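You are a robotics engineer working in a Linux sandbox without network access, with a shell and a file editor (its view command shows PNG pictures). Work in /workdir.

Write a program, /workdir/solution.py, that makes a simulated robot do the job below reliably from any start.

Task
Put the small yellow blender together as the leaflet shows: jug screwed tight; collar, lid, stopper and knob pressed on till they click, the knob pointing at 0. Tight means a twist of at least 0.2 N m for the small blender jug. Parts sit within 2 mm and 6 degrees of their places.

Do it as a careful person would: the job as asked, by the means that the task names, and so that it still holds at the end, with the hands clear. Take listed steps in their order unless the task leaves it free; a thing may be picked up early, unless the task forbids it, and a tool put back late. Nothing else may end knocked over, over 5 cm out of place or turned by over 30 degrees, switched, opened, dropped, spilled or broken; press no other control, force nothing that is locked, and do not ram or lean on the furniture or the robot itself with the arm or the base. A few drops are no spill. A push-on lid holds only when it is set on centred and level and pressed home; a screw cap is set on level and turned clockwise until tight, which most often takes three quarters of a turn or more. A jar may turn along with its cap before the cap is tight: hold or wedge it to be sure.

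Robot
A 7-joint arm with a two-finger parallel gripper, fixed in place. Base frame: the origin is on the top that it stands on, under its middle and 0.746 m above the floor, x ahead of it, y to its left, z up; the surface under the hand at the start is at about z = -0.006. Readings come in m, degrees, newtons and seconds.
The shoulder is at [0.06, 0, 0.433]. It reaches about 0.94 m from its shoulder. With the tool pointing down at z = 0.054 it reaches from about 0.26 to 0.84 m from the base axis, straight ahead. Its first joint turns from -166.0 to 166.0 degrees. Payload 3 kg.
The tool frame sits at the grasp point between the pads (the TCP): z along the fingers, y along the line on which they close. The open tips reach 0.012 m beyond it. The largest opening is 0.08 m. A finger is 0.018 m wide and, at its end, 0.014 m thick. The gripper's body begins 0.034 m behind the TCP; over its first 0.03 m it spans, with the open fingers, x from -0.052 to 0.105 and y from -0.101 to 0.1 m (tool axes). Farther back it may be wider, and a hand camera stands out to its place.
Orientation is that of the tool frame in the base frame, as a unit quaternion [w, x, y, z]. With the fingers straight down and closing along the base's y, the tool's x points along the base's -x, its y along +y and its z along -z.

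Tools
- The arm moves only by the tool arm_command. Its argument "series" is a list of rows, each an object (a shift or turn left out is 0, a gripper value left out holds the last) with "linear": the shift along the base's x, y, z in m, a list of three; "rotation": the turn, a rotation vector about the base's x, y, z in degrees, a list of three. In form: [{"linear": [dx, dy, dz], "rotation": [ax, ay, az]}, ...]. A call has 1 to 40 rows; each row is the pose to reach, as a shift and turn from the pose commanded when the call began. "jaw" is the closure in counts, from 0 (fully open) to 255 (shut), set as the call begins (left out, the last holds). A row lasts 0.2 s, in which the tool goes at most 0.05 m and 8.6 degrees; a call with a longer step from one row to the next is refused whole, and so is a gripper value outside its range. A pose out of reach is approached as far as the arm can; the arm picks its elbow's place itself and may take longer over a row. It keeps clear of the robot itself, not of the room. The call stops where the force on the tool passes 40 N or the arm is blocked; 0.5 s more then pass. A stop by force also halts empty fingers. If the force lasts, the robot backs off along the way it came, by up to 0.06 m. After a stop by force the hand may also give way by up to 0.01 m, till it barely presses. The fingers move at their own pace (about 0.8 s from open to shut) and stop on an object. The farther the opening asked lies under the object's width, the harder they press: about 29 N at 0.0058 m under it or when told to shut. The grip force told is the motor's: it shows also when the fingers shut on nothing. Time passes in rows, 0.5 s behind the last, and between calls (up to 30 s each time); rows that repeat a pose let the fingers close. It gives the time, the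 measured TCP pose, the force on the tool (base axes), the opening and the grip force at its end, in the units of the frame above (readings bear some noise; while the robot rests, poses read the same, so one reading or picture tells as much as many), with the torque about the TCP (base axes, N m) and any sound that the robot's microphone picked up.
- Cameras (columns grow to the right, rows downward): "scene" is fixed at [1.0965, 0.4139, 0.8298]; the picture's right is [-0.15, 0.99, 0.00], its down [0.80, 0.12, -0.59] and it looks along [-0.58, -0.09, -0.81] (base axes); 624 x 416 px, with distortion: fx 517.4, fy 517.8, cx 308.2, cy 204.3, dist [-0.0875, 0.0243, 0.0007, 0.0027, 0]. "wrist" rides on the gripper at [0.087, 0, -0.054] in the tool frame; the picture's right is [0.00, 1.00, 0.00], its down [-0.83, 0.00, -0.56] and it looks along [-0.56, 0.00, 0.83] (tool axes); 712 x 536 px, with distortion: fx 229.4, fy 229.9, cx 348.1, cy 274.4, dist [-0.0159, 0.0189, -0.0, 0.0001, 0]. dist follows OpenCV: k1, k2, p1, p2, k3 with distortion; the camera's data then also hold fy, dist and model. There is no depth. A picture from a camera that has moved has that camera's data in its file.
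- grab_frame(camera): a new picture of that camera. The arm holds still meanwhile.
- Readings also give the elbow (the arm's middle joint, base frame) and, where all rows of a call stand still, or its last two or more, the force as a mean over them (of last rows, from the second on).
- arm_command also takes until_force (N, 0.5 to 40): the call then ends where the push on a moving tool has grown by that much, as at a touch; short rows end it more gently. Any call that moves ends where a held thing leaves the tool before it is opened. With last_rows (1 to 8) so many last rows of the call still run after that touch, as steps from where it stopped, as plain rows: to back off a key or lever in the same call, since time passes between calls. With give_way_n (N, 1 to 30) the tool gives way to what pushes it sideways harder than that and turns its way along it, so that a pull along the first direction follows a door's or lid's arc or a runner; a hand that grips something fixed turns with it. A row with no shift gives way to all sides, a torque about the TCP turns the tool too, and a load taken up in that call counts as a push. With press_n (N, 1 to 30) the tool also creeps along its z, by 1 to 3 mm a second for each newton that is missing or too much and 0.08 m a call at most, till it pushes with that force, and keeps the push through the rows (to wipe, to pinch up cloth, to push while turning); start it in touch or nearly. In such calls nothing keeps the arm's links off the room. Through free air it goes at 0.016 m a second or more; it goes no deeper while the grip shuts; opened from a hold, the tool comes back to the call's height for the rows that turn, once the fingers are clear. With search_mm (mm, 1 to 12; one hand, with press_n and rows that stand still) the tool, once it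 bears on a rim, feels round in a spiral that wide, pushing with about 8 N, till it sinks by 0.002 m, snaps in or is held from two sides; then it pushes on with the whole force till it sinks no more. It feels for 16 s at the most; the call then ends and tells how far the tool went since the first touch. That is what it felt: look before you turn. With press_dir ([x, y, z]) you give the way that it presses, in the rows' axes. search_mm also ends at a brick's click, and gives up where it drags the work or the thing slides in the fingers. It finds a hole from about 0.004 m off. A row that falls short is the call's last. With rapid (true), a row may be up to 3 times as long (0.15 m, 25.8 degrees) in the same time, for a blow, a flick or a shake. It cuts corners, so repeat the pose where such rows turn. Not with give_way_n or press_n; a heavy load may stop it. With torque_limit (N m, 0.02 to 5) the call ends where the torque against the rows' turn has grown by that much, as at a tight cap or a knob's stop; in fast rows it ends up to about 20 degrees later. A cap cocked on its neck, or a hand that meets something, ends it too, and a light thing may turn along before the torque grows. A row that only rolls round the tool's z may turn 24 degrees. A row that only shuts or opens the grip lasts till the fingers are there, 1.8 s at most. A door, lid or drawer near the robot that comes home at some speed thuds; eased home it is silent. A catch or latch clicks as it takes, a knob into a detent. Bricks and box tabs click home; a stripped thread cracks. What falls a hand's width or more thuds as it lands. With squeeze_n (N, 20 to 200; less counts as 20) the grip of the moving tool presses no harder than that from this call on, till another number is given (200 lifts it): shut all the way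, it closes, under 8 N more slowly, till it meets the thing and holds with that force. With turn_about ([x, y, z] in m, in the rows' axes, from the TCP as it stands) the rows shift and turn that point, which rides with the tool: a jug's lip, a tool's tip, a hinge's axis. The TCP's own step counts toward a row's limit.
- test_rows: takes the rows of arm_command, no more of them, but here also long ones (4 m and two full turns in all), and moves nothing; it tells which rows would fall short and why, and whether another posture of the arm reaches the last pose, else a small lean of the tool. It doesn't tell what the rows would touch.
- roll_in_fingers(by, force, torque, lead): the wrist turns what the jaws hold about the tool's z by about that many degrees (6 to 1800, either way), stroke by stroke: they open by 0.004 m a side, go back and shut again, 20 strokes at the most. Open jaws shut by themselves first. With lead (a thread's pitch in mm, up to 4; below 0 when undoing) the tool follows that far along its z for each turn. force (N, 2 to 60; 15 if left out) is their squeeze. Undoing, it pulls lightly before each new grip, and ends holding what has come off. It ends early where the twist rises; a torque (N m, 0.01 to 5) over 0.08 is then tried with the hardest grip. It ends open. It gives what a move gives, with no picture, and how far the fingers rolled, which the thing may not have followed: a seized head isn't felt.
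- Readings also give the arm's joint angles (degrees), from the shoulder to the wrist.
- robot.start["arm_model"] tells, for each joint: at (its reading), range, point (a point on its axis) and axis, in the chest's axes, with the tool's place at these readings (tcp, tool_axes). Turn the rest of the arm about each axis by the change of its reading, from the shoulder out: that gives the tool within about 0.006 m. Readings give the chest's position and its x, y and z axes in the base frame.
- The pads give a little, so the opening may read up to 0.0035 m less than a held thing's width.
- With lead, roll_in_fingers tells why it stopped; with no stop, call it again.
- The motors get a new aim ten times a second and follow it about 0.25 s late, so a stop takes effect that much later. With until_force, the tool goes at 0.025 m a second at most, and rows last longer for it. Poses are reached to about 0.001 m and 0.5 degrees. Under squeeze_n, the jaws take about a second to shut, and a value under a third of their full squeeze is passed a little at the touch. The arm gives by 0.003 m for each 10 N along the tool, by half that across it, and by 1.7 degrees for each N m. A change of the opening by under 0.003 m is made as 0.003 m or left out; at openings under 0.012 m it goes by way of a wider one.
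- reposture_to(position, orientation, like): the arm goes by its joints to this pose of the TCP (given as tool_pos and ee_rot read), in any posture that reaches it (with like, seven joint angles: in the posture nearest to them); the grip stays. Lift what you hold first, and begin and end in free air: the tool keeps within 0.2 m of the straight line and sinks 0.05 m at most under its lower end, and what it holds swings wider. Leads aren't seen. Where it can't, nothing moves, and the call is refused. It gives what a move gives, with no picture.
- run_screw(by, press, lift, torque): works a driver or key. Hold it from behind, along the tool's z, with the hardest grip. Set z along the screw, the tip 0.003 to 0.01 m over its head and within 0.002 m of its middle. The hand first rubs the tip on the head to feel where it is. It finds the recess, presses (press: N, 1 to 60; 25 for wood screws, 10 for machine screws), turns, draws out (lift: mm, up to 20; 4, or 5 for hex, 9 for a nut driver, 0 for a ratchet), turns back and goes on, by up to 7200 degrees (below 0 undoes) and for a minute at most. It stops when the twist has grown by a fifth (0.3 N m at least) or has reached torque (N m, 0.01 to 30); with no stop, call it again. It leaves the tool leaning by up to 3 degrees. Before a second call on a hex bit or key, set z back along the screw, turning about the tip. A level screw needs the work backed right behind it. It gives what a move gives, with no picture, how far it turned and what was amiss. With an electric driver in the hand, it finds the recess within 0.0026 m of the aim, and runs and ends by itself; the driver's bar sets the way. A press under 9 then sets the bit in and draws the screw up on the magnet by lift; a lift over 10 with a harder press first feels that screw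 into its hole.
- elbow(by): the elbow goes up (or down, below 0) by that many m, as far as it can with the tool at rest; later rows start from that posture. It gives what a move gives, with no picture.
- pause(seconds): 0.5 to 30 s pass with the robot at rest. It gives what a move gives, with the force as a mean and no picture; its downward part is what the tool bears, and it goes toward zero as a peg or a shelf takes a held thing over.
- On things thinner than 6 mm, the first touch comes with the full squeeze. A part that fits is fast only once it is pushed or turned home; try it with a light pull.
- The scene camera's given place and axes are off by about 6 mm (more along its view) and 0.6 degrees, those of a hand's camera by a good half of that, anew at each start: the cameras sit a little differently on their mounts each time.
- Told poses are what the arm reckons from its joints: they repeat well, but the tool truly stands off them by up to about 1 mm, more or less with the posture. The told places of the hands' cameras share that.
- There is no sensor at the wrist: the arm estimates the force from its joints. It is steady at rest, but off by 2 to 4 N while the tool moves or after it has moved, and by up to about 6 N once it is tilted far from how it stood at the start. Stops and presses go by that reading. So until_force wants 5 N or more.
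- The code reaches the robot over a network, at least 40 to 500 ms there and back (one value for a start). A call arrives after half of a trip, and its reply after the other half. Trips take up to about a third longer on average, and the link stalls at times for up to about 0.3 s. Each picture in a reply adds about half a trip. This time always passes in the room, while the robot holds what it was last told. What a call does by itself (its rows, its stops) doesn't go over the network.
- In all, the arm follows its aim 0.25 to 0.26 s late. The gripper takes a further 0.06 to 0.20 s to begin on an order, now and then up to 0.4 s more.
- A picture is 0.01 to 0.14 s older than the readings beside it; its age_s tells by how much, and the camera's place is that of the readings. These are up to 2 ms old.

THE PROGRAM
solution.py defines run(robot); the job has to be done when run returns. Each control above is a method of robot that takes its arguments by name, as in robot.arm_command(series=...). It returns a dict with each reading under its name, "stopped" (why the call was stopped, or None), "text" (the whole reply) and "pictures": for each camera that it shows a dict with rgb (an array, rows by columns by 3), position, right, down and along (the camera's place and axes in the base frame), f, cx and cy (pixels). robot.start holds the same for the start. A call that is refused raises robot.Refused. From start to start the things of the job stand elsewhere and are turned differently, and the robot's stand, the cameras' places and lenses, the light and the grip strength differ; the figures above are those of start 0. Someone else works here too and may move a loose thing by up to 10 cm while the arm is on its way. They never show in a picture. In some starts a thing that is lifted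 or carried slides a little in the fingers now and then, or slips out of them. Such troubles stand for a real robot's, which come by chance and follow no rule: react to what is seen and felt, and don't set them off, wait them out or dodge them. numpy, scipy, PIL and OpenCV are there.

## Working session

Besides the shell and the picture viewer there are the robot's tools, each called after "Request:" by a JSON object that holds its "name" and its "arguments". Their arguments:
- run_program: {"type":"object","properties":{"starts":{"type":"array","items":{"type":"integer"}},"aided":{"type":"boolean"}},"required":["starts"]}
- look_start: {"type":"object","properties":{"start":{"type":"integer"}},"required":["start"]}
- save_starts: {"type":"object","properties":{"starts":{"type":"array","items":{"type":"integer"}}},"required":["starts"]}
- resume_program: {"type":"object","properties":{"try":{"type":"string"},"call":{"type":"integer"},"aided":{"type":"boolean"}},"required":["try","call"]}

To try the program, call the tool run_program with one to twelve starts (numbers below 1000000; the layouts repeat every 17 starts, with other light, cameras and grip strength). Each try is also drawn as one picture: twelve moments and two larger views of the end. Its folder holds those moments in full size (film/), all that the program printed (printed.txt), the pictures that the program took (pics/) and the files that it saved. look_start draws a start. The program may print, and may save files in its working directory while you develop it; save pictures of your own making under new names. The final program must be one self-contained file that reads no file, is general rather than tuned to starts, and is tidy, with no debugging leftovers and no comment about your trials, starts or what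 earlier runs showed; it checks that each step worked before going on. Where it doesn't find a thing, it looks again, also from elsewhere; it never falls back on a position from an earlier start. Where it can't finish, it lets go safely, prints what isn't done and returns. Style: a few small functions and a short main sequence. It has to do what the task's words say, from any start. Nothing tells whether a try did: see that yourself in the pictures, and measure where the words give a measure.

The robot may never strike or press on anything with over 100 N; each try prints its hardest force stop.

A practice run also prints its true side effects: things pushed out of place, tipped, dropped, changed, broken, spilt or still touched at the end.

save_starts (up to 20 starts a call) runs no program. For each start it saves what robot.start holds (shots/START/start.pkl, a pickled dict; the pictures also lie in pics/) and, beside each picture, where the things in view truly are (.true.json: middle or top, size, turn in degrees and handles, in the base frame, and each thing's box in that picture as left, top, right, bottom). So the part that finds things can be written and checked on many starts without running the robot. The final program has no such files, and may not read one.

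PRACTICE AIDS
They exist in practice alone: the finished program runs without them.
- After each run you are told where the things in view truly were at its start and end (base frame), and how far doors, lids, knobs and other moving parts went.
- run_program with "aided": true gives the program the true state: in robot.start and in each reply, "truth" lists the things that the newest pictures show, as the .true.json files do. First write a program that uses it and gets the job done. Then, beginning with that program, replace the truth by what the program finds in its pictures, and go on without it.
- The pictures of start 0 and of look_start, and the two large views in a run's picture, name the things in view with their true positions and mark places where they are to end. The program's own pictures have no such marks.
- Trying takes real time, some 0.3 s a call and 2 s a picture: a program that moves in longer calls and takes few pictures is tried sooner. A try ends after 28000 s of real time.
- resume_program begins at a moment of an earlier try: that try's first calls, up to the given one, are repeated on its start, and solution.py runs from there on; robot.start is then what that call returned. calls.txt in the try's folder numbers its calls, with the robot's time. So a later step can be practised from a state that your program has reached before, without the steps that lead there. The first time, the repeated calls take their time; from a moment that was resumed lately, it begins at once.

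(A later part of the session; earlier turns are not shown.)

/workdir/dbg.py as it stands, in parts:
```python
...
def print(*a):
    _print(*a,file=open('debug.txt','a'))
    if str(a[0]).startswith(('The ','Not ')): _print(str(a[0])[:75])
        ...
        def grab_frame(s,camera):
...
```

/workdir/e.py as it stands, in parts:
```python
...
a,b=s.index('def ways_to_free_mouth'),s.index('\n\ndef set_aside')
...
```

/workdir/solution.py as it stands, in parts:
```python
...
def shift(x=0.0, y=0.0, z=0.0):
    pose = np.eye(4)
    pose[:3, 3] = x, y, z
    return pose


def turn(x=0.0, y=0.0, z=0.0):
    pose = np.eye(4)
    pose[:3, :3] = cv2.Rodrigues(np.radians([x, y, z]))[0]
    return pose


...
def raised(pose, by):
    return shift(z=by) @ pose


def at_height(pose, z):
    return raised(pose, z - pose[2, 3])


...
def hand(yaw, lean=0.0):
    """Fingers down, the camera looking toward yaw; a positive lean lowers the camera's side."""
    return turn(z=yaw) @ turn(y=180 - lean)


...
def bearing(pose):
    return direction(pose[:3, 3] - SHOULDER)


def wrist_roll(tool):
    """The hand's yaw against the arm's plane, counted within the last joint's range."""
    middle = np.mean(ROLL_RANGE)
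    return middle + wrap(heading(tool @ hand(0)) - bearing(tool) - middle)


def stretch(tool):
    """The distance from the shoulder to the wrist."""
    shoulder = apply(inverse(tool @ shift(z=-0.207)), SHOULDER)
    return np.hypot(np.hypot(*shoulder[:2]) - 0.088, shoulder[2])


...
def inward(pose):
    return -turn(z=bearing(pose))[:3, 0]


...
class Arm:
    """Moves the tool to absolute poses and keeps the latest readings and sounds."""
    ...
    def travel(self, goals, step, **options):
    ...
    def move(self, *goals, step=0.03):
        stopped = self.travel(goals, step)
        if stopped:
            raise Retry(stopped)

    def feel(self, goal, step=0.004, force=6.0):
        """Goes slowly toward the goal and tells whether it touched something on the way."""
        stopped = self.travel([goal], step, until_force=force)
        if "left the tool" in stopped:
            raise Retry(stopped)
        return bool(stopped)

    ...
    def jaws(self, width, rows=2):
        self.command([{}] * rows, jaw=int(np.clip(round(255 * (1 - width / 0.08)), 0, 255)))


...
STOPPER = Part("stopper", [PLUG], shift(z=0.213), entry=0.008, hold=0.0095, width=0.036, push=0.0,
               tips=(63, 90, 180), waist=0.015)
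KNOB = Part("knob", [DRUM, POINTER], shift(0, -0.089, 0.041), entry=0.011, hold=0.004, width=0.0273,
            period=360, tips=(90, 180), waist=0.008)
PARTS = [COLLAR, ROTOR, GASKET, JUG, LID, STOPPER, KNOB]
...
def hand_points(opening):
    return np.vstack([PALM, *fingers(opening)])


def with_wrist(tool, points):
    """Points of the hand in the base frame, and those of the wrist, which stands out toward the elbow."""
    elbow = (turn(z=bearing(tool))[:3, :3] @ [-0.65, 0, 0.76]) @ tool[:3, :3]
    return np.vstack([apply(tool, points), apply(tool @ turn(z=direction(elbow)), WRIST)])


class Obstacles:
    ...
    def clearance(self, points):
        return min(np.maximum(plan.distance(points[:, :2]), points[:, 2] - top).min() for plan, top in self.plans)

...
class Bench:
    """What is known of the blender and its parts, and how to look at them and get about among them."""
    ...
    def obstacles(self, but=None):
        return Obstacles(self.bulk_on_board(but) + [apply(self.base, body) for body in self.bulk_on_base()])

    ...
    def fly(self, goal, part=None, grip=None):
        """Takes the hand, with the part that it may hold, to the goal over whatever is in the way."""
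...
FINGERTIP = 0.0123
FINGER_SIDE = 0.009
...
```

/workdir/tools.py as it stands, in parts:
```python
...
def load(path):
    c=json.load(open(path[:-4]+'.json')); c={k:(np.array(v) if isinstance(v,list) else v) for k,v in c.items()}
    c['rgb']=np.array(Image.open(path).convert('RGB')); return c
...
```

View /workdir/runs/086_start165/film.png

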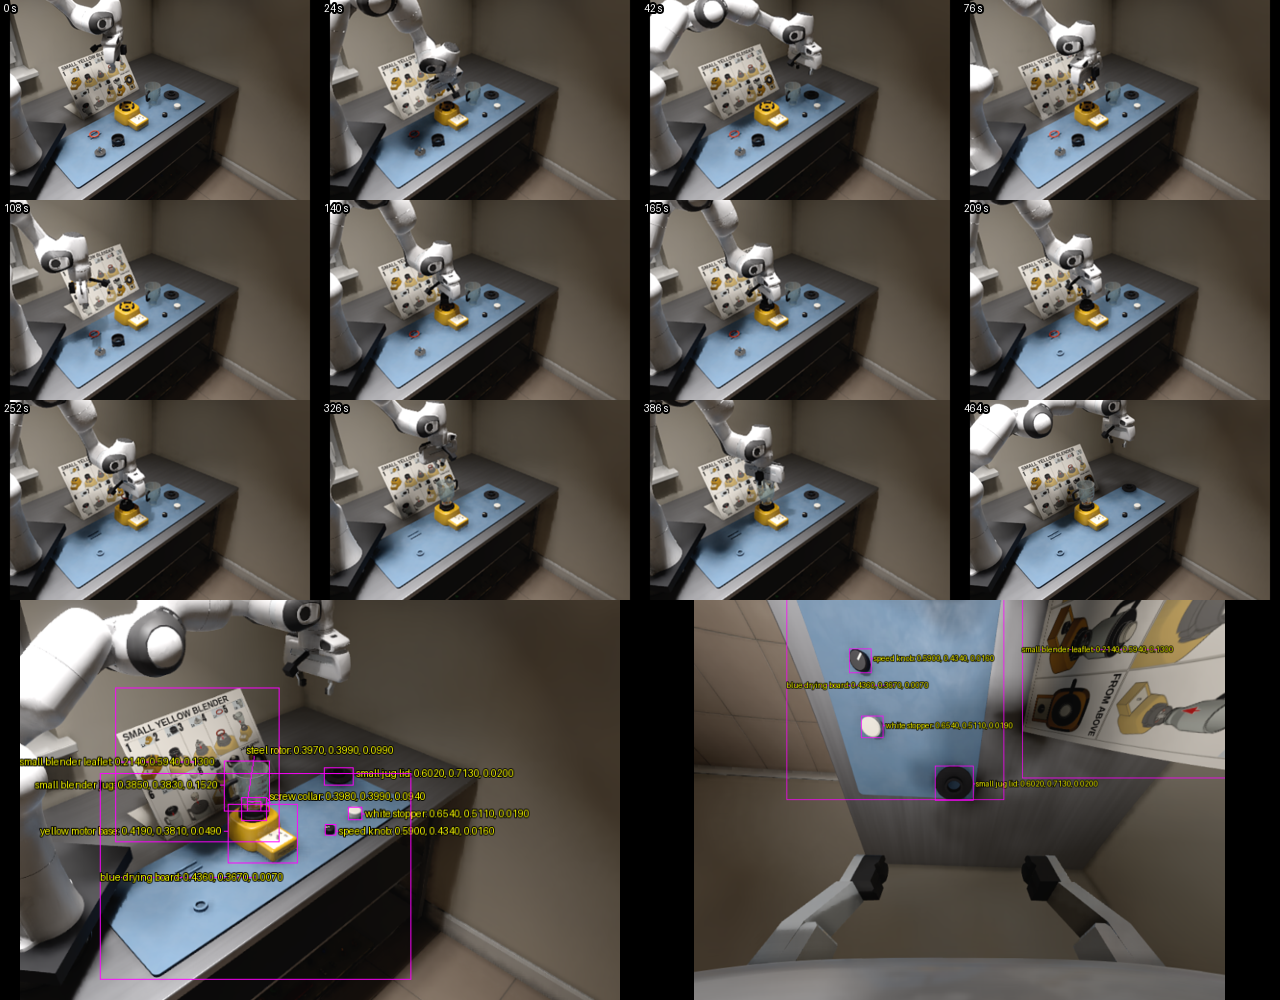

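```bash
cd /workdir && grep -n -A9 "^LID = \|^LID_" solution.py | cut -c1-160; sed -n '/^class Arm/,/^# ------/p' solution.py; cat fakelog.py; cat mkresume.py; cat build.sh
```

```text
555:LID = Part("lid", CAP, shift(z=0.195), entry=0.008, hold=0.0145, width=0.0438, proud=0.0015, push=0.022,
556-           leans=(0, -8, 8, -15, 15))
557-STOPPER = Part("stopper", [PLUG], shift(z=0.213), entry=0.008, hold=0.0095, width=0.036, push=0.0,
558-               tips=(63, 90, 180), waist=0.015)
559-KNOB = Part("knob", [DRUM, POINTER], shift(0, -0.089, 0.041), entry=0.011, hold=0.004, width=0.0273,
560-            period=360, tips=(90, 180), waist=0.008)
561-PARTS = [COLLAR, ROTOR, GASKET, JUG, LID, STOPPER, KNOB]
562-
563-
564-# ---------------------------------------------------------------- finding things
class Arm:
    """Moves the tool to absolute poses and keeps the latest readings and sounds."""

    def __init__(self, robot):
        self.robot = robot
        self.reading = robot.start
        self.aim = self.pose
        self.free_moves = 2
        self.catches = 0
        self.clicked = False

    @property
    def pose(self):
        pose = shift(*self.reading["tool_pos"])
        pose[:3, :3] = Rotation.from_quat(np.roll(self.reading["ee_rot"], -1)).as_matrix()
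        return pose

    @property
    def opening(self):
        return self.reading["opening"]

    @property
    def held_width(self):
        return self.opening + min(PAD_GIVE * self.reading["grip_force"], 0.0017)

    @property
    def gripping(self):
        return self.reading["grip_force"] > 1 and self.opening > 0.002

    @property
    def force(self):
        return np.array(self.reading["ft_force"])

    def command(self, rows, **options):
        """Runs rows and returns why they were stopped, or an empty text."""
        try:
            self.reading = self.robot.arm_command(series=rows, **options)
        except self.robot.Refused as refusal:
            raise Retry(refusal) from refusal
        heard = str(self.reading.get("heard"))
        self.catches += heard.count("snap") - heard.count("pop")
        self.clicked |= "snap" in heard
        if self.reading["stopped"]:
            self.aim, self.free_moves = self.pose, 0
        elif "press_n" in options:
            self.aim = shift(*GIVE * options["press_n"] * np.array(options["press_dir"])) @ self.pose
            self.free_moves = 0
        return self.reading["stopped"] or ""

    def follow(self, poses, **options):
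        rows = [{"linear": (p - self.aim)[:3, 3].tolist(), "rotation": turn_between(self.aim, p).tolist()}
                for p in poses]
        stopped = self.command(rows + rows[-1:], **options)
        if stopped:
            return stopped
        if apart(self.pose, poses[-1]) > 0.015 or angle_between(self.pose, poses[-1]) > 6:
            self.aim, self.free_moves = self.pose, 0
            return "the arm fell short"
        far, self.aim = apart(self.aim, poses[-1]) > 0.012, poses[-1]
        if far:
            self.free_moves += 1
            self.trim_aim(1 / min(self.free_moves, 8))
        return ""

    def trim_aim(self, share):
        """The commanded pose is not told, so it is averaged from where free moves end."""
        place = self.aim[:3, 3] + share * (self.pose - self.aim)[:3, 3]
        self.aim = turn(*(share * turn_between(self.aim, self.pose))) @ self.aim
        self.aim[:3, 3] = place

    def travel(self, goals, step, **options):
        path = [drawn_in(p) for a, b in zip([self.aim, *goals], goals) for p in between(a, b, step)]
        while path:
            path = between(self.aim, path[0], 0.04) + path[1:]
            count = min([i for i, p in enumerate(path) if angle_between(self.aim, p) > 170] + [39])
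            stopped = self.follow(path[:count], **options)
            if stopped:
                return stopped
            path = path[count:]
        return ""

    def move(self, *goals, step=0.03):
        stopped = self.travel(goals, step)
        if stopped:
            raise Retry(stopped)

    def feel(self, goal, step=0.004, force=6.0):
        """Goes slowly toward the goal and tells whether it touched something on the way."""
        stopped = self.travel([goal], step, until_force=force)
        if "left the tool" in stopped:
            raise Retry(stopped)
        return bool(stopped)

    def press(self, force, aside=(0.0, 0.0), **options):
        self.command([{"linear": [*aside, 0]}] * 5, press_n=force, press_dir=plumb(self.pose).tolist(), **options)

    def press_till_click(self, free_force):
        """Presses down harder and harder, giving way to side forces, and tells whether a catch took."""
        for force in (7, 11, 15, 20, 25, 30, 30):
            if not self.clicked:
                side = (self.force - free_force)[:2]
                self.press(force, 0.25 * MM * side * (np.linalg.norm(side) > 1.5))
        if not self.clicked:
            self.travel([shift(*0.002 * plumb(self.aim)) @ self.aim], 0.0005)
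        self.travel([self.pose], 0.002)
        return self.clicked

    def jaws(self, width, rows=2):
        self.command([{}] * rows, jaw=int(np.clip(round(255 * (1 - width / 0.08)), 0, 255)))


# ---------------------------------------------------------------- outlines in pictures
"""python3 fakelog.py RUN x y z yaw NFITTED : writes a one-entry log.pkl for a final-build run"""
from data import *
d=sys.argv[1]; x,y,z,yaw,n=map(float,sys.argv[2:])
NOM=dict(rotor=(-250,-110),gasket=(-200,10),collar=(-150,-110),jug=(190,5),knob=(150,-125),stopper=(250,-125),lid=(320,-20))
F=sorted(glob.glob(d+'/pics/*_wrist.png'))[1:]
mount,base=calibrate([View(load(f),lowest=.72) for f in F[:6]],shift(x,y,z)@turn(z=yaw)@shift(0,.029,-.0415))
pickle.dump([dict(mount=mount,base=base,board=base,fitted={p.name:p.seat for p in PARTS[:int(n)]},loose={p.name:base@shift(*MM*np.array(NOM[p.name]))@turn(z=20*(p is JUG)) for p in PARTS[int(n):]})],open(d+'/log.pkl','wb'))
import sys,pickle
l=pickle.load(open(sys.argv[1]+'/log.pkl','rb'))[int(sys.argv[2])]
f=lambda a:'np.array(%r)'%a.round(7).tolist()
d=lambda x:'{'+','.join('%s:%s'%(k.upper(),f(v)) for k,v in x.items())+'}'
open('solution.py','a').write(f'''
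def _fb(b):
    b.mount={f(l['mount'])}; b.base={f(l['base'])}; b.board={f(l['board'])}; b.loose={d(l['loose'])}; b.fitted={d(l['fitted'])}
    b.arm.catches=D["s"]={sys.argv[3]}; D["p"]=0; b.arm.free_moves=0
    b.cleared=[b.board@shift(-.149,-.112)]
    PARTS[:]=[p for p in PARTS if p not in b.fitted or p.name in {sys.argv[4:]!r}]
    def once(parts): del b.survey
    b.survey=once
Bench.find_base=_fb
''')
cd /workdir; cat $(ls src/*.py | sort) > solution.py; [ "$1" = final ] || cat dbg.py >> solution.py; python3 -m py_compile solution.py
```

```bash
cd /workdir && grep -n -A5 "^CAP = " solution.py | cut -c1-200; sed -n '/^def hand_points/,/^WRIST/p' solution.py; sed -n '/^class Bench/,/^# ------/p' solution.py
```

```text
540:CAP = [Figure([lathe((45.5, 8.1), (45.5, 12.3)), lathe((21.7, 13), (21.7, 26))]), Figure([lathe((15.9, 25.6))])]
541-PLUG = Figure([lathe((18.6, 9), (18.6, 21), (16, 23.1)), lathe((13.1, 0), (14.2, 1.8), (14.2, 9))])
542-PLUG_FOOT = Figure([lathe((13.3, 0))])
543-DRUM = Figure([lathe((13.4, 0), (13.4, 16.2), (12.7, 16.9))])
544-POINTER = Figure([block((-1.5, 1.5), (1, 12.2), [17.8])])
545-
def hand_points(opening):
    return np.vstack([PALM, *fingers(opening)])


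def with_wrist(tool, points):
    """Points of the hand in the base frame, and those of the wrist, which stands out toward the elbow."""
    elbow = (turn(z=bearing(tool))[:3, :3] @ [-0.65, 0, 0.76]) @ tool[:3, :3]
    return np.vstack([apply(tool, points), apply(tool @ turn(z=direction(elbow)), WRIST)])


class Obstacles:
    """Bodies as their plans with their top heights."""

    def __init__(self, bodies):
        self.plans = [(Hull(body[:, :2]), body[:, 2].max()) for body in bodies]

    def clearance(self, points):
        return min(np.maximum(plan.distance(points[:, :2]), points[:, 2] - top).min() for plan, top in self.plans)

    def lift_needed(self, points, margin):
        return max((top + margin - points[plan.distance(points[:, :2]) < margin, 2]).max(initial=0)
                   for plan, top in self.plans)


class Bench:
    """What is known of the blender and its parts, and how to look at them and get about among them."""

    def __init__(self, robot):
        self.robot = robot
        self.arm = Arm(robot)
        self.mount = np.eye(4)
        self.board = None
        self.base = None
        self.loose = {}
        self.fitted = {}
        self.barred = []
        self.cleared = []
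        self.wound = 0.0

    def under(self, pose):
        """The place under the pose, on the board or on the table beside it."""
        x, y, _ = apply(inverse(self.board), pose[:3, 3])
        return shift(*pose[:2, 3], self.board[2, 3] - (0 if abs(x) < 0.42 and -0.2 < y < 0.1 else 0.01))

    def bulk_on_board(self, but):
        things = [(self.board, LEAFLET_ZONE), (self.base, BASE_BULK)]
        things += [(pose, part.bulk) for part, pose in self.loose.items() if part is not but]
        return [apply(pose, body) for pose, bulk in things for body in bulk]

    def bulk_on_base(self):
        return [apply(seat, body) for part, seat in self.fitted.items() for body in part.bulk]

    def obstacles(self, but=None):
        return Obstacles(self.bulk_on_board(but) + [apply(self.base, body) for body in self.bulk_on_base()])

    def look(self):
        picture = self.robot.grab_frame(camera="wrist")["pictures"]["wrist"]
        return View(picture, self.mount, [apply(self.arm.pose, body) for body in fingers(self.arm.opening)], 0.72)

    def fly(self, goal, part=None, grip=None):
        """Takes the hand, with the part that it may hold, to the goal over whatever is in the way."""
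        points = hand_points(self.arm.opening)
        if part:
            points = np.vstack([points, *[apply(inverse(grip), body) for body in part.bulk]])
        start, obstacles = self.arm.aim, self.obstacles(but=part)
        low = min(start[2, 3], goal[2, 3])
        way = [at_height(pose, low) for pose in [start, *between(start, goal, 0.02)]]
        lifts = np.array([obstacles.lift_needed(with_wrist(pose, points), 0.018) for pose in way])
        lifts[[0, -1]] = np.maximum(lifts[[0, -1]], [start[2, 3] - low, goal[2, 3] - low])
        stations = np.arange(len(way))
        ramps = lifts - 0.025 * np.maximum(abs(stations[:, None] - stations) - 1, 0)
        way = [raised(pose, lift) for pose, lift in zip(way, ramps.max(1))]
        self.arm.move(*way, goal, step=0.02 if part else 0.035)

    def look_down_on(self, pose, size, yaw, distance=0.15):
        """A picture from nearly above the place, with the hand's yaw as near to the given one as its reach allows."""
        obstacles, points = self.obstacles(), hand_points(0.08)
        options = [(off, lean) for off in range(-180, 180, 15) for lean in (0, -10, -20, 15)]
        for off, lean in sorted(options, key=lambda option: abs(option[0]) + 4 * abs(option[1])):
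            back = 0.7 * size + max(lean, 0) * distance / 50
            eye = shift(*pose[:3, 3]) @ turn(z=yaw + off) @ shift(-back, 0, distance)
            tool = eye @ hand(0, lean) @ inverse(CAMERA)
            tool = raised(tool, obstacles.lift_needed(with_wrist(tool, points), 0.02))
            if in_reach(tool):
                break
        else:
            tool = drawn_in(shift(*pose[:3, 3]) @ shift(z=0.2) @ hand(bearing(pose)))
            tool = raised(tool, obstacles.lift_needed(with_wrist(tool, points), 0.02))
        self.fly(tool)
        return self.look()

    def find_base(self):
        """Spots the motor base with the scene camera, or from high up if the arm hides it, then measures it."""
        arm = self.arm
        arm.move(at_height(arm.aim, max(arm.aim[2, 3], 0.34)))
        lookouts = [turn(z=yaw) @ shift(0.5, 0, 0.38) @ hand(0) for yaw in (0, 45, -45)]
        for lookout in [None, *lookouts]:
            if lookout is not None:
                arm.move(lookout)
            scene = View(self.robot.grab_frame(camera="scene")["pictures"]["scene"])
            score, base = best(spot_base(view, 0.0) for view in ([scene] if lookout is None else [scene, self.look()]))
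            if score > 0.4 and self.measure_base(base):
                return
        raise GiveUp("the motor base is not to be seen")

    def measure_base(self, rough):
        overview = rough @ shift(0.05, -0.05, 0.25) @ hand(0)
        self.arm.move(at_height(overview, self.arm.aim[2, 3]), overview)
        views = [self.look()]
        score, self.base = spot_base(views[0], 0.004)
        if score < 0.4:
            return False
        self.board = self.base
        for yaw, lean, height, ahead in ((180, 0, 0.19, 0.09), (180, -25, 0.15, 0), (90, 20, 0.15, 0.03),
                                         (-80, 0, 0.15, 0.03), (0, 0, 0.16, 0.07)):
            self.fly(self.base @ turn(z=yaw) @ shift(ahead, 0, height) @ hand(0, lean))
            views.append(self.look())
        mount, base = calibrate(views, self.base)
        if np.median([view.support(BASE, base) for view in views]) < 0.6:
            return False
        self.mount, self.base, self.board = mount, base, base
        return True

    def spot(self, view, part, places, thorough=True):
        """The part's score and pose: upright, unless a thorough search finds it clearly better lying tipped."""
        others = Obstacles(self.bulk_on_board(but=part))

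        def free(pose):
            return others.clearance(pose[None, :3, 3]) > 0.008
        places = [self.under(place) for place in places]
        score, pose = spot(view, part, [raised(place, lift) for place in places for lift in {0, part.rest}], free)
        if thorough and part.tips:
            tipped = spot_tipped(view, part, places if score < CLEAR else [self.under(pose)], free)
            if lies_tipped(view, part, (score, pose), tipped):
                return tipped
        return score, pose

    def survey(self, parts):
        """Looks along the board, from new places until each of the parts has been seen."""
        places = [self.board @ shift(x, y) for x in np.arange(-0.42, 0.43, 0.04) for y in np.arange(-0.3, 0.11, 0.04)]
        scores = dict.fromkeys(parts, SEEN)
        for part in parts:
            self.loose.pop(part, None)
        for stations in ([(0.13, -0.05, 0), (-0.23, -0.05, 0)], [(-0.03, -0.05, 0), (0, -0.12, 90), (0, 0.06, -90)],
                         [(0.33, -0.05, 180), (0.1, -0.05, 180), (-0.15, -0.05, 180)]):
            for x, y, yaw in stations:
                view = self.look_down_on(self.board @ shift(x, y), 0, heading(self.board) + yaw, 0.28)
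                for part in parts:
                    score, pose = self.spot(view, part, places, thorough=len(parts) == 1 and scores[part] < CLEAR)
                    if score > scores[part]:
                        scores[part], self.loose[part] = score, pose
            if all(part in self.loose for part in parts):
                return

    def locate(self, part, yaw):
        """Looks down on the part, following it if it has been moved, and returns that view or None."""
        for _ in range(6):
            if part not in self.loose:
                self.survey([part])
            if part not in self.loose:
                break
            last = self.loose[part]
            view = self.look_down_on(raised(last, part.height), part.radius, yaw)
            score, pose = self.spot(view, part, slid(last, 0.12, 0.04))
            if score < SEEN:
                del self.loose[part]
                yaw += 100
                continue
            self.loose[part] = pose
            if apart(pose, last) < 0.012:
                return view
        return None

    def lost(self, part, pose):
        self.fitted.pop(part, None)
        self.loose[part] = self.under(pose)

    def centre_on(self, pose):
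        self.base = shift(*(pose - self.base)[:2, 3]) @ self.base

    def track_base(self, view):
        """Follows the motor base, which may slide or turn a little as it is worked on."""
        shape = [Figure(figure.bodies, [*figure.behind, *self.bulk_on_base()]) for figure in BASE]
        _, base = best(view.match(shape, slid(self.base @ turn(z=yaw), 0.012, MM)) for yaw in range(-24, 25, 2))
        base = refine([view], shape, base, LEVEL)
        if view.support(shape, base) > 0.4:
            self.base = base


# ---------------------------------------------------------------- grips

FINGERTIP = 0.0123
FINGER_SIDE = 0.009


def grip_on(part, yaw, lean, side):
    """The tool's pose in the part's frame, with the fingers' lowest corner at the part's holding height."""
    corner = 0.0043 * np.cos(np.radians(lean)) + FINGER_SIDE * abs(np.sin(np.radians(lean)))
    flare = turn(x=2.7 * side * (part is JUG))
    return turn(z=yaw) @ shift(0, side * part.wall, part.hold + corner) @ hand(0, lean) @ flare @ shift(z=-0.008)


def grips_on(part, leans=None):
    grips = [grip_on(part, yaw, lean, side) for yaw in part.yaws for lean in leans or part.leans
             for side in ((1, -1) if part.wall else (0,))]
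    return [grip for grip in grips if part is not JUG or grip[0, 3] > -0.025]


def strain(bench, tool, points, obstacles, lift, liked_yaw):
    """How awkward it is to bring the hand down to this pose; infinite if it cannot be done."""
    if not (in_reach(tool) and in_reach(raised(tool, lift))):
        return np.inf
    room = obstacles.clearance(with_wrist(tool, points))
    if room < 0.002:
        return np.inf
    failed = sum(apart(tool, other) < 0.02 and angle_between(tool, other) < 40 for other in bench.barred)
    upright = tool @ hand(0)
    return (max(0.012 - room, 0) / 0.002 + tilt(upright) / 8 + abs(wrap(heading(upright) - liked_yaw)) / 90
            + 3 * failed)


def plan(bench, part):
    """The grip, and the part's pose on the base, that suit both taking it and setting it on."""
    obstacles, points = bench.obstacles(but=part), hand_points(part.width + part.slack)
    seats = [part.seat @ turn(z=yaw + part.winding) for yaw in np.arange(0, 360, part.period)]
    yaw, choice, least = heading(bench.board), None, np.inf
    for grip in grips_on(part) if tilt(bench.loose[part]) < 30 else []:
        taking = strain(bench, bench.loose[part] @ grip, points, obstacles, part.approach, yaw)
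        for seat in seats if taking < least else []:
            setting = strain(bench, bench.base @ seat @ grip, PALM, obstacles, part.entry + 0.02,
                             yaw + 170 * (part is JUG))
            if part in (ROTOR, GASKET, LID, STOPPER):
                setting += angle_between(bench.loose[part], bench.base @ seat) / 60
            if taking + setting < least:
                choice, least = (grip, seat), taking + setting
    return choice


# ---------------------------------------------------------------- steps

LEAD = 0.004   # of the jug's thread
STIFF = 0.5    # N m as read
TIGHT = 0.7    # N m as read, which leaves room for the reading's error


def too_far(lid):
    """By how much the lid lies beyond where the hand takes it with ease."""
    return np.hypot(*(lid[:3, 3] - SHOULDER)[:2]) - 0.77


def hook_in(lid):
    """The tool's pose with its far finger in the lid's hole, leaning no more than the reach demands."""
    tip = shift(*lid[:3, 3]) @ turn(z=bearing(lid)) @ shift(-0.008, 0, 0.019)
    hooks = [tip @ turn(y=-lean) @ hand(90) @ shift(0, 0.04, -FINGERTIP) for lean in range(11)]
    return next((hook for hook in hooks if in_reach(hook)), hooks[-1])


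def draw_lid_nearer(bench):
    """Hooks one finger into the lid's hole and slides it toward the robot."""
    arm, lid = bench.arm, bench.loose[LID]
    way = max(too_far(lid), 0.03)
    lids = [shift(*length * inward(lid)) @ lid for length in [*np.linspace(0, way + 0.005, 8), way]]
    hooks = [hook_in(pose) for pose in lids]
    if stretch(hooks[0]) > WRIST_REACH[1] + 0.015:
        raise GiveUp("the lid lies out of reach")
    arm.jaws(0.08)
    bench.fly(raised(hooks[0], 0.035))
    if bench.look().support(LID.shape[:1], lid) < 0.1:
        raise Retry("it has been moved")
    if arm.feel(hooks[0], 0.002) or arm.travel(hooks[1:-1], 0.004, until_force=12):
        raise Retry("the finger met something")
    arm.move(hooks[-1], raised(hooks[-1], 0.035), step=0.01)
    bench.loose[LID] = lids[-1]


def along_axis(pose):
    """The pose of a tipped part, rolled so that its x axis points down."""
    return shift(*pose[:3, 3]) @ turn(z=direction(pose[:3, 2])) @ turn(y=tilt(pose))


def across(part, pose, floor, flip, lean):
    """Poses of the tool that close across a tipped part: on the jug's taper, or else at the part's waist."""
    if part is JUG:
        grip = turn(y=90 - lean) @ turn(z=flip) @ shift(z=lean / 2000 - 0.011)
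        return [along_axis(pose) @ shift(z=0.031) @ turn(z=roll) @ grip for roll in (0, -18, 18, -35, 35)]
    x, y, z = apply(pose, [0, 0, part.waist])
    yaws = [direction(pose[:3, 2])] if tilt(pose) < 170 else direction(pose[:3, 0]) + np.arange(45, 360, 90)
    return [shift(x, y, max(z, floor + 0.0135)) @ hand(yaw + flip, lean) @ shift(z=-0.004) for yaw in yaws]


def handholds(part, pose, floor):
    """Ways to take the part and turn it toward upright: the tool's pose before and after, and the grip."""
    if tilt(pose) < 30:
        tools = [drawn_in(pose @ grip) for grip in grips_on(part, Part.leans)
                 if stretch(pose @ grip) < WRIST_REACH[1] + part.width / 3]
        return [(tool, tool, inverse(pose) @ tool) for tool in tools]
    if part is JUG:
        top_of_mouth = shift(-JUG.wall, 0, JUG.hold + 0.01)
        hanging = along_axis(pose) @ top_of_mouth @ turn(y=-25) @ inverse(top_of_mouth)
        return [(hanging @ grip, grip, grip) for grip in (grip_on(JUG, 90, 0, 1), grip_on(JUG, -90, 0, -1))]
    start, end = 23 - min(tilt(pose), 68), 23
< truncated lines 308-566 >
...ench.arm
    tool = bench.base @ part.seat @ shift(z=0.001) @ grip_on(part, yaw, 0, 0)
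    grip_at(bench, part, tool)
    arm.travel([raised(tool, 0.006), raised(tool, 0.004)], 0.001)
    arm.clicked = False
    arm.press_till_click(arm.force)
    let_go(arm, part)


def press_home(bench, part):
    """Presses until the part's catch and all those under it, which may pop open meanwhile, have been heard to take."""
    arm, due = bench.arm, sum(other.push is not None for other in bench.fitted)
    if not arm.clicked:
        press_on_top(bench, part)
    for yaw in (0, 60, -30, 30, 90, -60, 0, 45):
        if arm.catches < due:
            check_seated(bench, part)
            lift_and_press(bench, part, yaw)
    if arm.catches < due:
        raise GiveUp(f"a catch at or under the {part.name} does not click")


def settle_gasket(bench):
    """A gasket that has caught in the collar is pushed down, with a finger on either side of the spindle."""
    arm = bench.arm
    for yaw in (0, 90, 45, 135) * 2:
        score, pose = spot(look_at_seat(bench, GASKET, yaw), GASKET, [bench.base @ GASKET.seat])
        if score > 0.58 and apart(pose, bench.base @ GASKET.seat) < 0.0025:
            return
        tool = bench.base @ GASKET.seat @ shift(z=0.006 + FINGERTIP) @ hand(yaw)
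        arm.jaws(0.017)
        bench.fly(raised(tool, 0.03))
        arm.feel(tool, 0.001, 14)
        arm.move(raised(tool, 0.03))


def jug_on_base(bench):
    """Looks down on the jug in the collar and returns its pose."""
    seat = bench.base @ bench.fitted[JUG]
    side = heading(bench.board) + 150
    view = bench.look_down_on(raised(seat, JUG.height), JUG.radius, side + wrap(heading(seat) + 90 - side, 180))
    bench.track_base(view)
    score, jug = spot(view, JUG, [raised(bench.base @ JUG.seat, lift) for lift in (0, 0.003, 0.006)])
    if score < SEEN:
        bench.lost(JUG, seat)
        raise Retry("it does not stand in the collar")
    jug = shift(*refine([view], JUG.shape, jug, UPRIGHT)[:3, 3]) @ turn(z=heading(jug))
    bench.centre_on(jug)
    bench.fitted[JUG] = inverse(bench.base) @ jug
    return jug


def spread_in_jug(bench, jug):
    """Spreads the fingers in the jug's mouth, with the wrist wound up, and bears down to keep the collar on."""
    arm = bench.arm
    tool = shift(*apply(jug, [0, 0, JUG.height])) @ hand(bearing(jug) + ROLL_RANGE[1] - 3)
    arm.jaws(0.036)
    bench.fly(raised(tool, 0.03))
    if arm.feel(tool):
        raise Retry("the fingers met its rim")
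    arm.jaws(0.058, rows=5)
    arm.move(shift(*7 * GIVE * plumb(tool)) @ tool, step=0.001)


def turn_jug(bench):
    """One clockwise stroke, in small steps near the thread's end. Tells whether the twist has leapt up there.

    While the jug runs stiffly the hand bears down more and more, so that the motor base does not turn along.
    """
    arm, end, twists = bench.arm, max(JUG.winding + 12, bench.wound + 16), [0.0]
    while bench.wound < end and (roll := wrist_roll(arm.pose)) > ROLL_RANGE[0] + 8:
        angle = np.clip(JUG.winding - 20 - bench.wound, 2, roll - ROLL_RANGE[0] - 5)
        tool = raised(arm.aim, -LEAD * angle / 360) @ turn(z=angle)
        if angle > 2:
            arm.travel([tool], 0.01, torque_limit=STIFF)
        else:
            arm.travel([shift(*1.5 * GIVE * plumb(tool)) @ tool if twists[-1] > STIFF else tool], 0.01)
        bench.wound += roll - wrist_roll(arm.pose)
        twists.append(arm.reading["torque"][2])
        if twists[-1] > max(TIGHT, np.median(twists[-7:]) + 0.25):
            return True
    return False


def screw_tight(bench):
    """Screws the jug down until the twist is high enough or the motor base turns along."""
    arm = bench.arm
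    jug = jug_on_base(bench)
    for _ in range(6):
        base = bench.base
        spread_in_jug(bench, jug)
        tight = turn_jug(bench)
        arm.jaws(0.036)
        arm.move(raised(arm.aim, 0.03), step=0.01)
        bench.fitted[JUG] = JUG.seat @ turn(z=JUG.winding - bench.wound)
        jug = jug_on_base(bench)
        if tight or wrap(heading(base) - heading(bench.base)) > 3:
            return
    raise GiveUp("the jug does not get tight")


def point_and_press(bench):
    """The knob is fast once it clicks, so it is first turned on its pin until it is seen to point at 0."""
    arm, obstacles = bench.arm, bench.obstacles()
    grip = min(grips_on(KNOB), key=lambda grip: strain(bench, bench.base @ KNOB.seat @ grip, PALM, obstacles,
                                                       KNOB.approach, heading(bench.base) + 90))
    for _ in range(12):
        knob = raised(check_seated(bench, KNOB), 0.001)
        off = wrap(heading(knob) - heading(bench.base))
        if arm.clicked:
            break
        before, after = (knob @ turn(z=sign * np.clip(off / 2, -12, 12) - off) @ grip for sign in (1, -1))
        free_force = grip_at(bench, KNOB, before)
        arm.move(after)
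        if abs(off) < 3:
            arm.press_till_click(free_force)
        let_go(arm, KNOB)
    if not arm.clicked or abs(off) > 6:
        raise GiveUp("the knob has not clicked on with its pointer at 0")


def fit(bench, part):
    arm = bench.arm
    arm.clicked = False
    for _ in range(7):
        try:
            if part is KNOB:
                look_at_seat(bench, part)
            if part not in bench.fitted:
                bring(bench, part)
            if part is GASKET:
                settle_gasket(bench)
            elif part is JUG:
                screw_tight(bench)
            elif part is KNOB:
                point_and_press(bench)
            elif part.push is not None:
                press_home(bench, part)
            check_seated(bench, part)
            return
        except Retry as trouble:
            print(f"The {part.name}: {trouble}")
            arm.travel([raised(arm.aim, 0.04)], 0.02)
    raise GiveUp(f"the {part.name} would not go on")


def withdraw(bench):
    """Sets down what the hand may still hold and takes the hand clear."""
    arm = bench.arm
    with suppress(Retry):
        if arm.gripping:
            arm.feel(at_height(arm.aim, bench.board[2, 3]))
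            arm.jaws(arm.opening + 0.014)
    with suppress(Retry):
        arm.move(at_height(arm.aim, max(arm.aim[2, 3], 0.34)))
        arm.jaws(0.08)


def run(robot):
    bench, left = Bench(robot), list(PARTS)
    try:
        bench.find_base()
        bench.survey(PARTS)
        for part in PARTS:
            fit(bench, part)
            left.remove(part)
    except Exception as trouble:
        print(f"Not done: {', '.join(part.name for part in left)} ({trouble})")
    withdraw(bench)
class Bench:
    """What is known of the blender and its parts, and how to look at them and get about among them."""

    def __init__(self, robot):
        self.robot = robot
        self.arm = Arm(robot)
        self.mount = np.eye(4)
        self.board = None
        self.base = None
        self.loose = {}
        self.fitted = {}
        self.barred = []
        self.cleared = []
        self.wound = 0.0

    def under(self, pose):
        """The place under the pose, on the board or on the table beside it."""
        x, y, _ = apply(inverse(self.board), pose[:3, 3])
        return shift(*pose[:2, 3], self.board[2, 3] - (0 if abs(x) < 0.42 and -0.2 < y < 0.1 else 0.01))

    def bulk_on_board(self, but):
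        things = [(self.board, LEAFLET_ZONE), (self.base, BASE_BULK)]
        things += [(pose, part.bulk) for part, pose in self.loose.items() if part is not but]
        return [apply(pose, body) for pose, bulk in things for body in bulk]

    def bulk_on_base(self):
        return [apply(seat, body) for part, seat in self.fitted.items() for body in part.bulk]

    def obstacles(self, but=None):
        return Obstacles(self.bulk_on_board(but) + [apply(self.base, body) for body in self.bulk_on_base()])

    def look(self):
        picture = self.robot.grab_frame(camera="wrist")["pictures"]["wrist"]
        return View(picture, self.mount, [apply(self.arm.pose, body) for body in fingers(self.arm.opening)], 0.72)

    def fly(self, goal, part=None, grip=None):
        """Takes the hand, with the part that it may hold, to the goal over whatever is in the way."""
        points = hand_points(self.arm.opening)
        if part:
            points = np.vstack([points, *[apply(inverse(grip), body) for body in part.bulk]])
        start, obstacles = self.arm.aim, self.obstacles(but=part)
        low = min(start[2, 3], goal[2, 3])
        way = [at_height(pose, low) for pose in [start, *between(start, goal, 0.02)]]
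        lifts = np.array([obstacles.lift_needed(with_wrist(pose, points), 0.018) for pose in way])
        lifts[[0, -1]] = np.maximum(lifts[[0, -1]], [start[2, 3] - low, goal[2, 3] - low])
        stations = np.arange(len(way))
        ramps = lifts - 0.025 * np.maximum(abs(stations[:, None] - stations) - 1, 0)
        way = [raised(pose, lift) for pose, lift in zip(way, ramps.max(1))]
        self.arm.move(*way, goal, step=0.02 if part else 0.035)

    def look_down_on(self, pose, size, yaw, distance=0.15):
        """A picture from nearly above the place, with the hand's yaw as near to the given one as its reach allows."""
        obstacles, points = self.obstacles(), hand_points(0.08)
        options = [(off, lean) for off in range(-180, 180, 15) for lean in (0, -10, -20, 15)]
        for off, lean in sorted(options, key=lambda option: abs(option[0]) + 4 * abs(option[1])):
            back = 0.7 * size + max(lean, 0) * distance / 50
            eye = shift(*pose[:3, 3]) @ turn(z=yaw + off) @ shift(-back, 0, distance)
            tool = eye @ hand(0, lean) @ inverse(CAMERA)
            tool = raised(tool, obstacles.lift_needed(with_wrist(tool, points), 0.02))
            if in_reach(tool):
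                break
        else:
            tool = drawn_in(shift(*pose[:3, 3]) @ shift(z=0.2) @ hand(bearing(pose)))
            tool = raised(tool, obstacles.lift_needed(with_wrist(tool, points), 0.02))
        self.fly(tool)
        return self.look()

    def find_base(self):
        """Spots the motor base with the scene camera, or from high up if the arm hides it, then measures it."""
        arm = self.arm
        arm.move(at_height(arm.aim, max(arm.aim[2, 3], 0.34)))
        lookouts = [turn(z=yaw) @ shift(0.5, 0, 0.38) @ hand(0) for yaw in (0, 45, -45)]
        for lookout in [None, *lookouts]:
            if lookout is not None:
                arm.move(lookout)
            scene = View(self.robot.grab_frame(camera="scene")["pictures"]["scene"])
            score, base = best(spot_base(view, 0.0) for view in ([scene] if lookout is None else [scene, self.look()]))
            if score > 0.4 and self.measure_base(base):
                return
        raise GiveUp("the motor base is not to be seen")

    def measure_base(self, rough):
        overview = rough @ shift(0.05, -0.05, 0.25) @ hand(0)
        self.arm.move(at_height(overview, self.arm.aim[2, 3]), overview)
        views = [self.look()]
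        score, self.base = spot_base(views[0], 0.004)
        if score < 0.4:
            return False
        self.board = self.base
        for yaw, lean, height, ahead in ((180, 0, 0.19, 0.09), (180, -25, 0.15, 0), (90, 20, 0.15, 0.03),
                                         (-80, 0, 0.15, 0.03), (0, 0, 0.16, 0.07)):
            self.fly(self.base @ turn(z=yaw) @ shift(ahead, 0, height) @ hand(0, lean))
            views.append(self.look())
        mount, base = calibrate(views, self.base)
        if np.median([view.support(BASE, base) for view in views]) < 0.6:
            return False
        self.mount, self.base, self.board = mount, base, base
        return True

    def spot(self, view, part, places, thorough=True):
        """The part's score and pose: upright, unless a thorough search finds it clearly better lying tipped."""
        others = Obstacles(self.bulk_on_board(but=part))

        def free(pose):
            return others.clearance(pose[None, :3, 3]) > 0.008
        places = [self.under(place) for place in places]
        score, pose = spot(view, part, [raised(place, lift) for place in places for lift in {0, part.rest}], free)
        if thorough and part.tips:
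            tipped = spot_tipped(view, part, places if score < CLEAR else [self.under(pose)], free)
            if lies_tipped(view, part, (score, pose), tipped):
                return tipped
        return score, pose

    def survey(self, parts):
        """Looks along the board, from new places until each of the parts has been seen."""
        places = [self.board @ shift(x, y) for x in np.arange(-0.42, 0.43, 0.04) for y in np.arange(-0.3, 0.11, 0.04)]
        scores = dict.fromkeys(parts, SEEN)
        for part in parts:
            self.loose.pop(part, None)
        for stations in ([(0.13, -0.05, 0), (-0.23, -0.05, 0)], [(-0.03, -0.05, 0), (0, -0.12, 90), (0, 0.06, -90)],
                         [(0.33, -0.05, 180), (0.1, -0.05, 180), (-0.15, -0.05, 180)]):
            for x, y, yaw in stations:
                view = self.look_down_on(self.board @ shift(x, y), 0, heading(self.board) + yaw, 0.28)
                for part in parts:
                    score, pose = self.spot(view, part, places, thorough=len(parts) == 1 and scores[part] < CLEAR)
                    if score > scores[part]:
                        scores[part], self.loose[part] = score, pose
            if all(part in self.loose for part in parts):
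                return

    def locate(self, part, yaw):
        """Looks down on the part, following it if it has been moved, and returns that view or None."""
        for _ in range(6):
            if part not in self.loose:
                self.survey([part])
            if part not in self.loose:
                break
            last = self.loose[part]
            view = self.look_down_on(raised(last, part.height), part.radius, yaw)
            score, pose = self.spot(view, part, slid(last, 0.12, 0.04))
            if score < SEEN:
                del self.loose[part]
                yaw += 100
                continue
            self.loose[part] = pose
            if apart(pose, last) < 0.012:
                return view
        return None

    def lost(self, part, pose):
        self.fitted.pop(part, None)
        self.loose[part] = self.under(pose)

    def centre_on(self, pose):
        self.base = shift(*(pose - self.base)[:2, 3]) @ self.base

    def track_base(self, view):
        """Follows the motor base, which may slide or turn a little as it is worked on."""
        shape = [Figure(figure.bodies, [*figure.behind, *self.bulk_on_base()]) for figure in BASE]
        _, base = best(view.match(shape, slid(self.base @ turn(z=yaw), 0.012, MM)) for yaw in range(-24, 25, 2))
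        base = refine([view], shape, base, LEVEL)
        if view.support(shape, base) > 0.4:
            self.base = base


# ---------------------------------------------------------------- grips
```

```bash
cd /workdir && grep -n "^ROLL_RANGE\|^JUG = " -A1 solution.py | cut -c1-150; cp final_v3.py solution.py; cat >> solution.py <<'E'

def run(robot):
    arm = Arm(robot)
    def lidpose():
        r = robot.grab_frame(camera="wrist")
        t = [t for t in r["truth"] if "lid" in str(t.get("name"))]
        return t[0]
    arm.move(at_height(arm.aim, .34))
    lid = shift(0.741, 0.502, 0.010)
    def paw_on(lid):
        edge = shift(*lid[:3, 3]) @ turn(z=bearing(lid)) @ shift(-0.038, 0, 0.0123)
        return edge @ turn(y=-35) @ hand(180) @ shift(FINGER_SIDE, 0, -FINGERTIP)
    tool = paw_on(lid)
    print(stretch(tool), wrist_roll(tool))
    arm.jaws(0)
    arm.move(at_height(tool, .25), raised(tool, .03))
    print(lidpose())
    print(arm.feel(raised(tool, -.006), 0.001, 5), (arm.pose-tool)[:3,3].round(4), arm.force)
    for i in range(3):
        print(arm.travel([shift(*0.015*inward(lid)) @ arm.aim], 0.003), (arm.pose-tool)[:3,3].round(4), arm.force)
        print(lidpose()["middle"])
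    arm.move(raised(arm.aim, .05))
E
```

```text
93:ROLL_RANGE = (-112.0, 202.0)
94-WRIST_REACH = (0.205, 0.713)
--
552:JUG = Part("jug", GLASS, shift(z=0.088), entry=0.023, hold=0.091, width=0.004, colour=None, cue=[HANDLE], period=360,
553-           wall=0.04, proud=0.006, winding=542, tips=(50, 57, 65, 71, 87), yaws=range(15, 360, 30),
```

Request:
{"name": "run_program", "arguments": {"starts": [163], "aided": true}}

```text
start 163: the program crashed; ended at 12 s after 4 calls; force stops 1, the hardest at 58 N; side effects: mini jug is still touched; picture: runs/087_start163/film.png
truly, at the start (base frame, m): yellow motor base middle [0.497, 0.294, 0.051], turned 39.0 degrees; steel rotor middle [0.353, 0.074, 0.029], turned 39.0 degrees; rubber gasket middle [0.317, 0.199, 0.018], turned 39.0 degrees; screw collar middle [0.431, 0.137, 0.025], turned 51.0 degrees; small blender jug middle [0.613, 0.422, 0.067], turned 59.0 degrees; small jug lid middle [0.741, 0.502, 0.023], turned 39.0 degrees; white stopper middle [0.752, 0.376, 0.021], turned 39.0 degrees; speed knob middle [0.674, 0.313, 0.018], turned 89.0 degrees; blue drying board middle [0.511, 0.278, 0.009], turned 39.0 degrees; small blender leaflet middle [0.314, 0.535, 0.132], turned 46.0 degrees
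truly, at the end (base frame, m): yellow motor base middle [0.497, 0.294, 0.051], turned 39.0 degrees; steel rotor middle [0.353, 0.074, 0.029], turned 39.0 degrees; rubber gasket middle [0.317, 0.199, 0.018], turned 39.0 degrees; screw collar middle [0.431, 0.137, 0.025], turned 51.0 degrees; small blender jug middle [0.609, 0.423, 0.068], turned 59.0 degrees; small jug lid middle [0.741, 0.502, 0.023], turned 39.0 degrees; white stopper middle [0.752, 0.376, 0.021], turned 39.0 degrees; speed knob middle [0.674, 0.313, 0.018], turned 89.0 degrees; blue drying board middle [0.511, 0.278, 0.009], turned 39.0 degrees; small blender leaflet middle [0.314, 0.535, 0.132], turned 46.0 degrees
0.6765543892732593 179.99999999999994
Traceback (most recent call last):
  File "solution.py", line 1443, in run
    arm.move(at_height(tool, .25), raised(tool, .03))
    ~~~~~~~~^^^^^^^^^^^^^^^^^^^^^^^^^^^^^^^^^^^^^^^^^
  File "solution.py", line 226, in move
    raise Retry(stopped)
<run_path>.Retry: stopped in row 15: the force on the tool passed its limit at 58 N (the readings are from after the stop); the commanded pose is now the measured one
```

```bash
cd /workdir && cat callof.py | head -20; python3 - <<'E'
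import glob,json
for f in sorted(glob.glob('runs/086_start163/pics/*_wrist.json'))[24:36]:
    j=json.load(open(f)); print(f[-16:], [round(x,2) for x in j['position']])
E
grep grab runs/086_start163/calls.txt | sed -n 24,36p | tr '\n' ';'
```

```text
import sys,pickle
d=sys.argv[1]; L=pickle.load(open(d+'/log.pkl','rb'))
import glob,os
pics=[os.path.basename(f) for f in sorted(glob.glob(d+'/pics/*.png'))]; pics=[p for p in pics if not p.startswith('000')]
calls=[l.split()[0] for l in open(d+'/calls.txt') if 'grab_frame' in l]
w=[c for c,p in zip(calls,pics) if 'wrist' in p]
print(*['#%d %s %s @%s;'%(i,l['tag'],l['part'],c) for i,(l,c) in enumerate(zip(L,w)) if len(sys.argv)<3 or l['part']==sys.argv[2]])
s/109_wrist.json [0.27, 0.12, 0.12]
s/117_wrist.json [0.43, 0.24, 0.21]
s/125_wrist.json [0.46, 0.3, 0.23]
s/127_wrist.json [0.46, 0.3, 0.23]
s/129_wrist.json [0.65, 0.39, 0.27]
s/133_wrist.json [0.53, 0.41, 0.22]
s/141_wrist.json [0.58, 0.31, 0.3]
s/149_wrist.json [0.52, 0.27, 0.36]
s/163_wrist.json [0.54, 0.32, 0.36]
s/187_wrist.json [0.51, 0.27, 0.36]
s/189_wrist.json [0.43, 0.28, 0.34]
s/193_wrist.json [0.76, 0.53, 0.19]
84 190.1 s grab_frame;87 194.4 s grab_frame;94 206.3 s grab_frame;101 217.2 s grab_frame;103 219.1 s grab_frame;105 222.8 s grab_frame;108 235.2 s grab_frame;115 249.8 s grab_frame;122 266.2 s grab_frame;134 302.7 s grab_frame;156 343.4 s grab_frame;158 347.7 s grab_frame;161 355.2 s grab_frame;
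```

```bash
cd /workdir && python3 - <<'E'
s=open('solution.py').read()
s=s.replace('''    print(stretch(tool), wrist_roll(tool))
''','''    b=Bench(robot); b.arm=arm; b.base=b.board=shift(0.497,0.294,0.051)@turn(z=39)@shift(0,.029,-.0415)
    b.fitted={p:p.seat for p in PARTS[:4]}; b.loose={STOPPER:shift(.752,.376,.01),KNOB:shift(.674,.313,.01)}
    print([round(b.obstacles().clearance(with_wrist(shift(*w*inward(lid))@tool,hand_points(0))),3) for w in (0,.015,.03,.045)])
''').replace("arm.move(at_height(tool, .25), raised(tool, .03))","b.fly(raised(tool,.03))").replace("for i in range(3):\n        print(arm.travel([shift(*0.015","for i in range(3):\n        print(arm.travel([shift(*0.01")
open('solution.py','w').write(s)
E
```

```text
(no output)
```

Request:
{"name": "resume_program", "arguments": {"try": "086_start163", "call": 161, "aided": true}}

```text
start 163: the program crashed; ended at 363 s after 3 calls; force stops 0; side effects: mini jug is still touched; picture: runs/088_start163/film.png
truly, at the start (base frame, m): yellow motor base middle [0.497, 0.294, 0.051], turned 39.0 degrees; steel rotor middle [0.353, 0.074, 0.029], turned 39.0 degrees; rubber gasket middle [0.317, 0.199, 0.018], turned 39.0 degrees; screw collar middle [0.431, 0.137, 0.025], turned 51.0 degrees; small blender jug middle [0.613, 0.422, 0.067], turned 59.0 degrees; small jug lid middle [0.741, 0.502, 0.023], turned 39.0 degrees; white stopper middle [0.752, 0.376, 0.021], turned 39.0 degrees; speed knob middle [0.674, 0.313, 0.018], turned 89.0 degrees; blue drying board middle [0.511, 0.278, 0.009], turned 39.0 degrees; small blender leaflet middle [0.314, 0.535, 0.132], turned 46.0 degrees
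truly, at the end (base frame, m): yellow motor base middle [0.497, 0.294, 0.051], turned 39.0 degrees; steel rotor middle [0.478, 0.317, 0.102], turned 32.0 degrees; screw collar middle [0.478, 0.316, 0.097], turned 39.0 degrees; small blender jug middle [0.462, 0.302, 0.155], turned 40.0 degrees; small jug lid middle [0.741, 0.502, 0.023], turned 39.0 degrees; white stopper middle [0.752, 0.376, 0.021], turned 39.0 degrees; speed knob middle [0.674, 0.313, 0.018], turned 89.0 degrees; blue drying board middle [0.511, 0.278, 0.009], turned 39.0 degrees; small blender leaflet middle [0.314, 0.535, 0.132], turned 46.0 degrees
[np.float64(-0.039), np.float64(-0.033), np.float64(-0.018), np.float64(-0.006)]
Traceback (most recent call last):
  File "solution.py", line 1445, in run
    b.fly(raised(tool,.03))
    ~~~~~^^^^^^^^^^^^^^^^^^
  File "solution.py", line 772, in fly
    self.arm.move(*way, goal, step=0.02 if part else 0.035)
    ~~~~~~~~~~~~~^^^^^^^^^^^^^^^^^^^^^^^^^^^^^^^^^^^^^^^^^^
  File "solution.py", line 226, in move
    raise Retry(stopped)
<run_path>.Retry: stopped in row 18: the arm was blocked (forearm on something outside); the commanded pose is now the measured one
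```

```bash
cd /workdir && bash build.sh final && cmp solution.py final_v3.py && echo same; grep -n -i "open(\|truth\|trial\|debug\|pickle\|imwrite\|TODO" solution.py; head -22 solution.py
```

```text
same
"""Assembles the small yellow blender: collar, rotor, gasket, jug, lid, stopper, knob.

Poses are 4 x 4 matrices in the robot's base frame, lengths are in metres and angles
in degrees. A part's frame lies on its axis, at its foot.
"""
from contextlib import contextmanager, suppress
from dataclasses import dataclass, replace
from functools import cached_property

import cv2
import numpy as np
from scipy.ndimage import gaussian_filter1d
from scipy.optimize import least_squares
from scipy.spatial.transform import Rotation

MM = 0.001


class Retry(Exception):
    """A step did not work and can be begun anew."""
```

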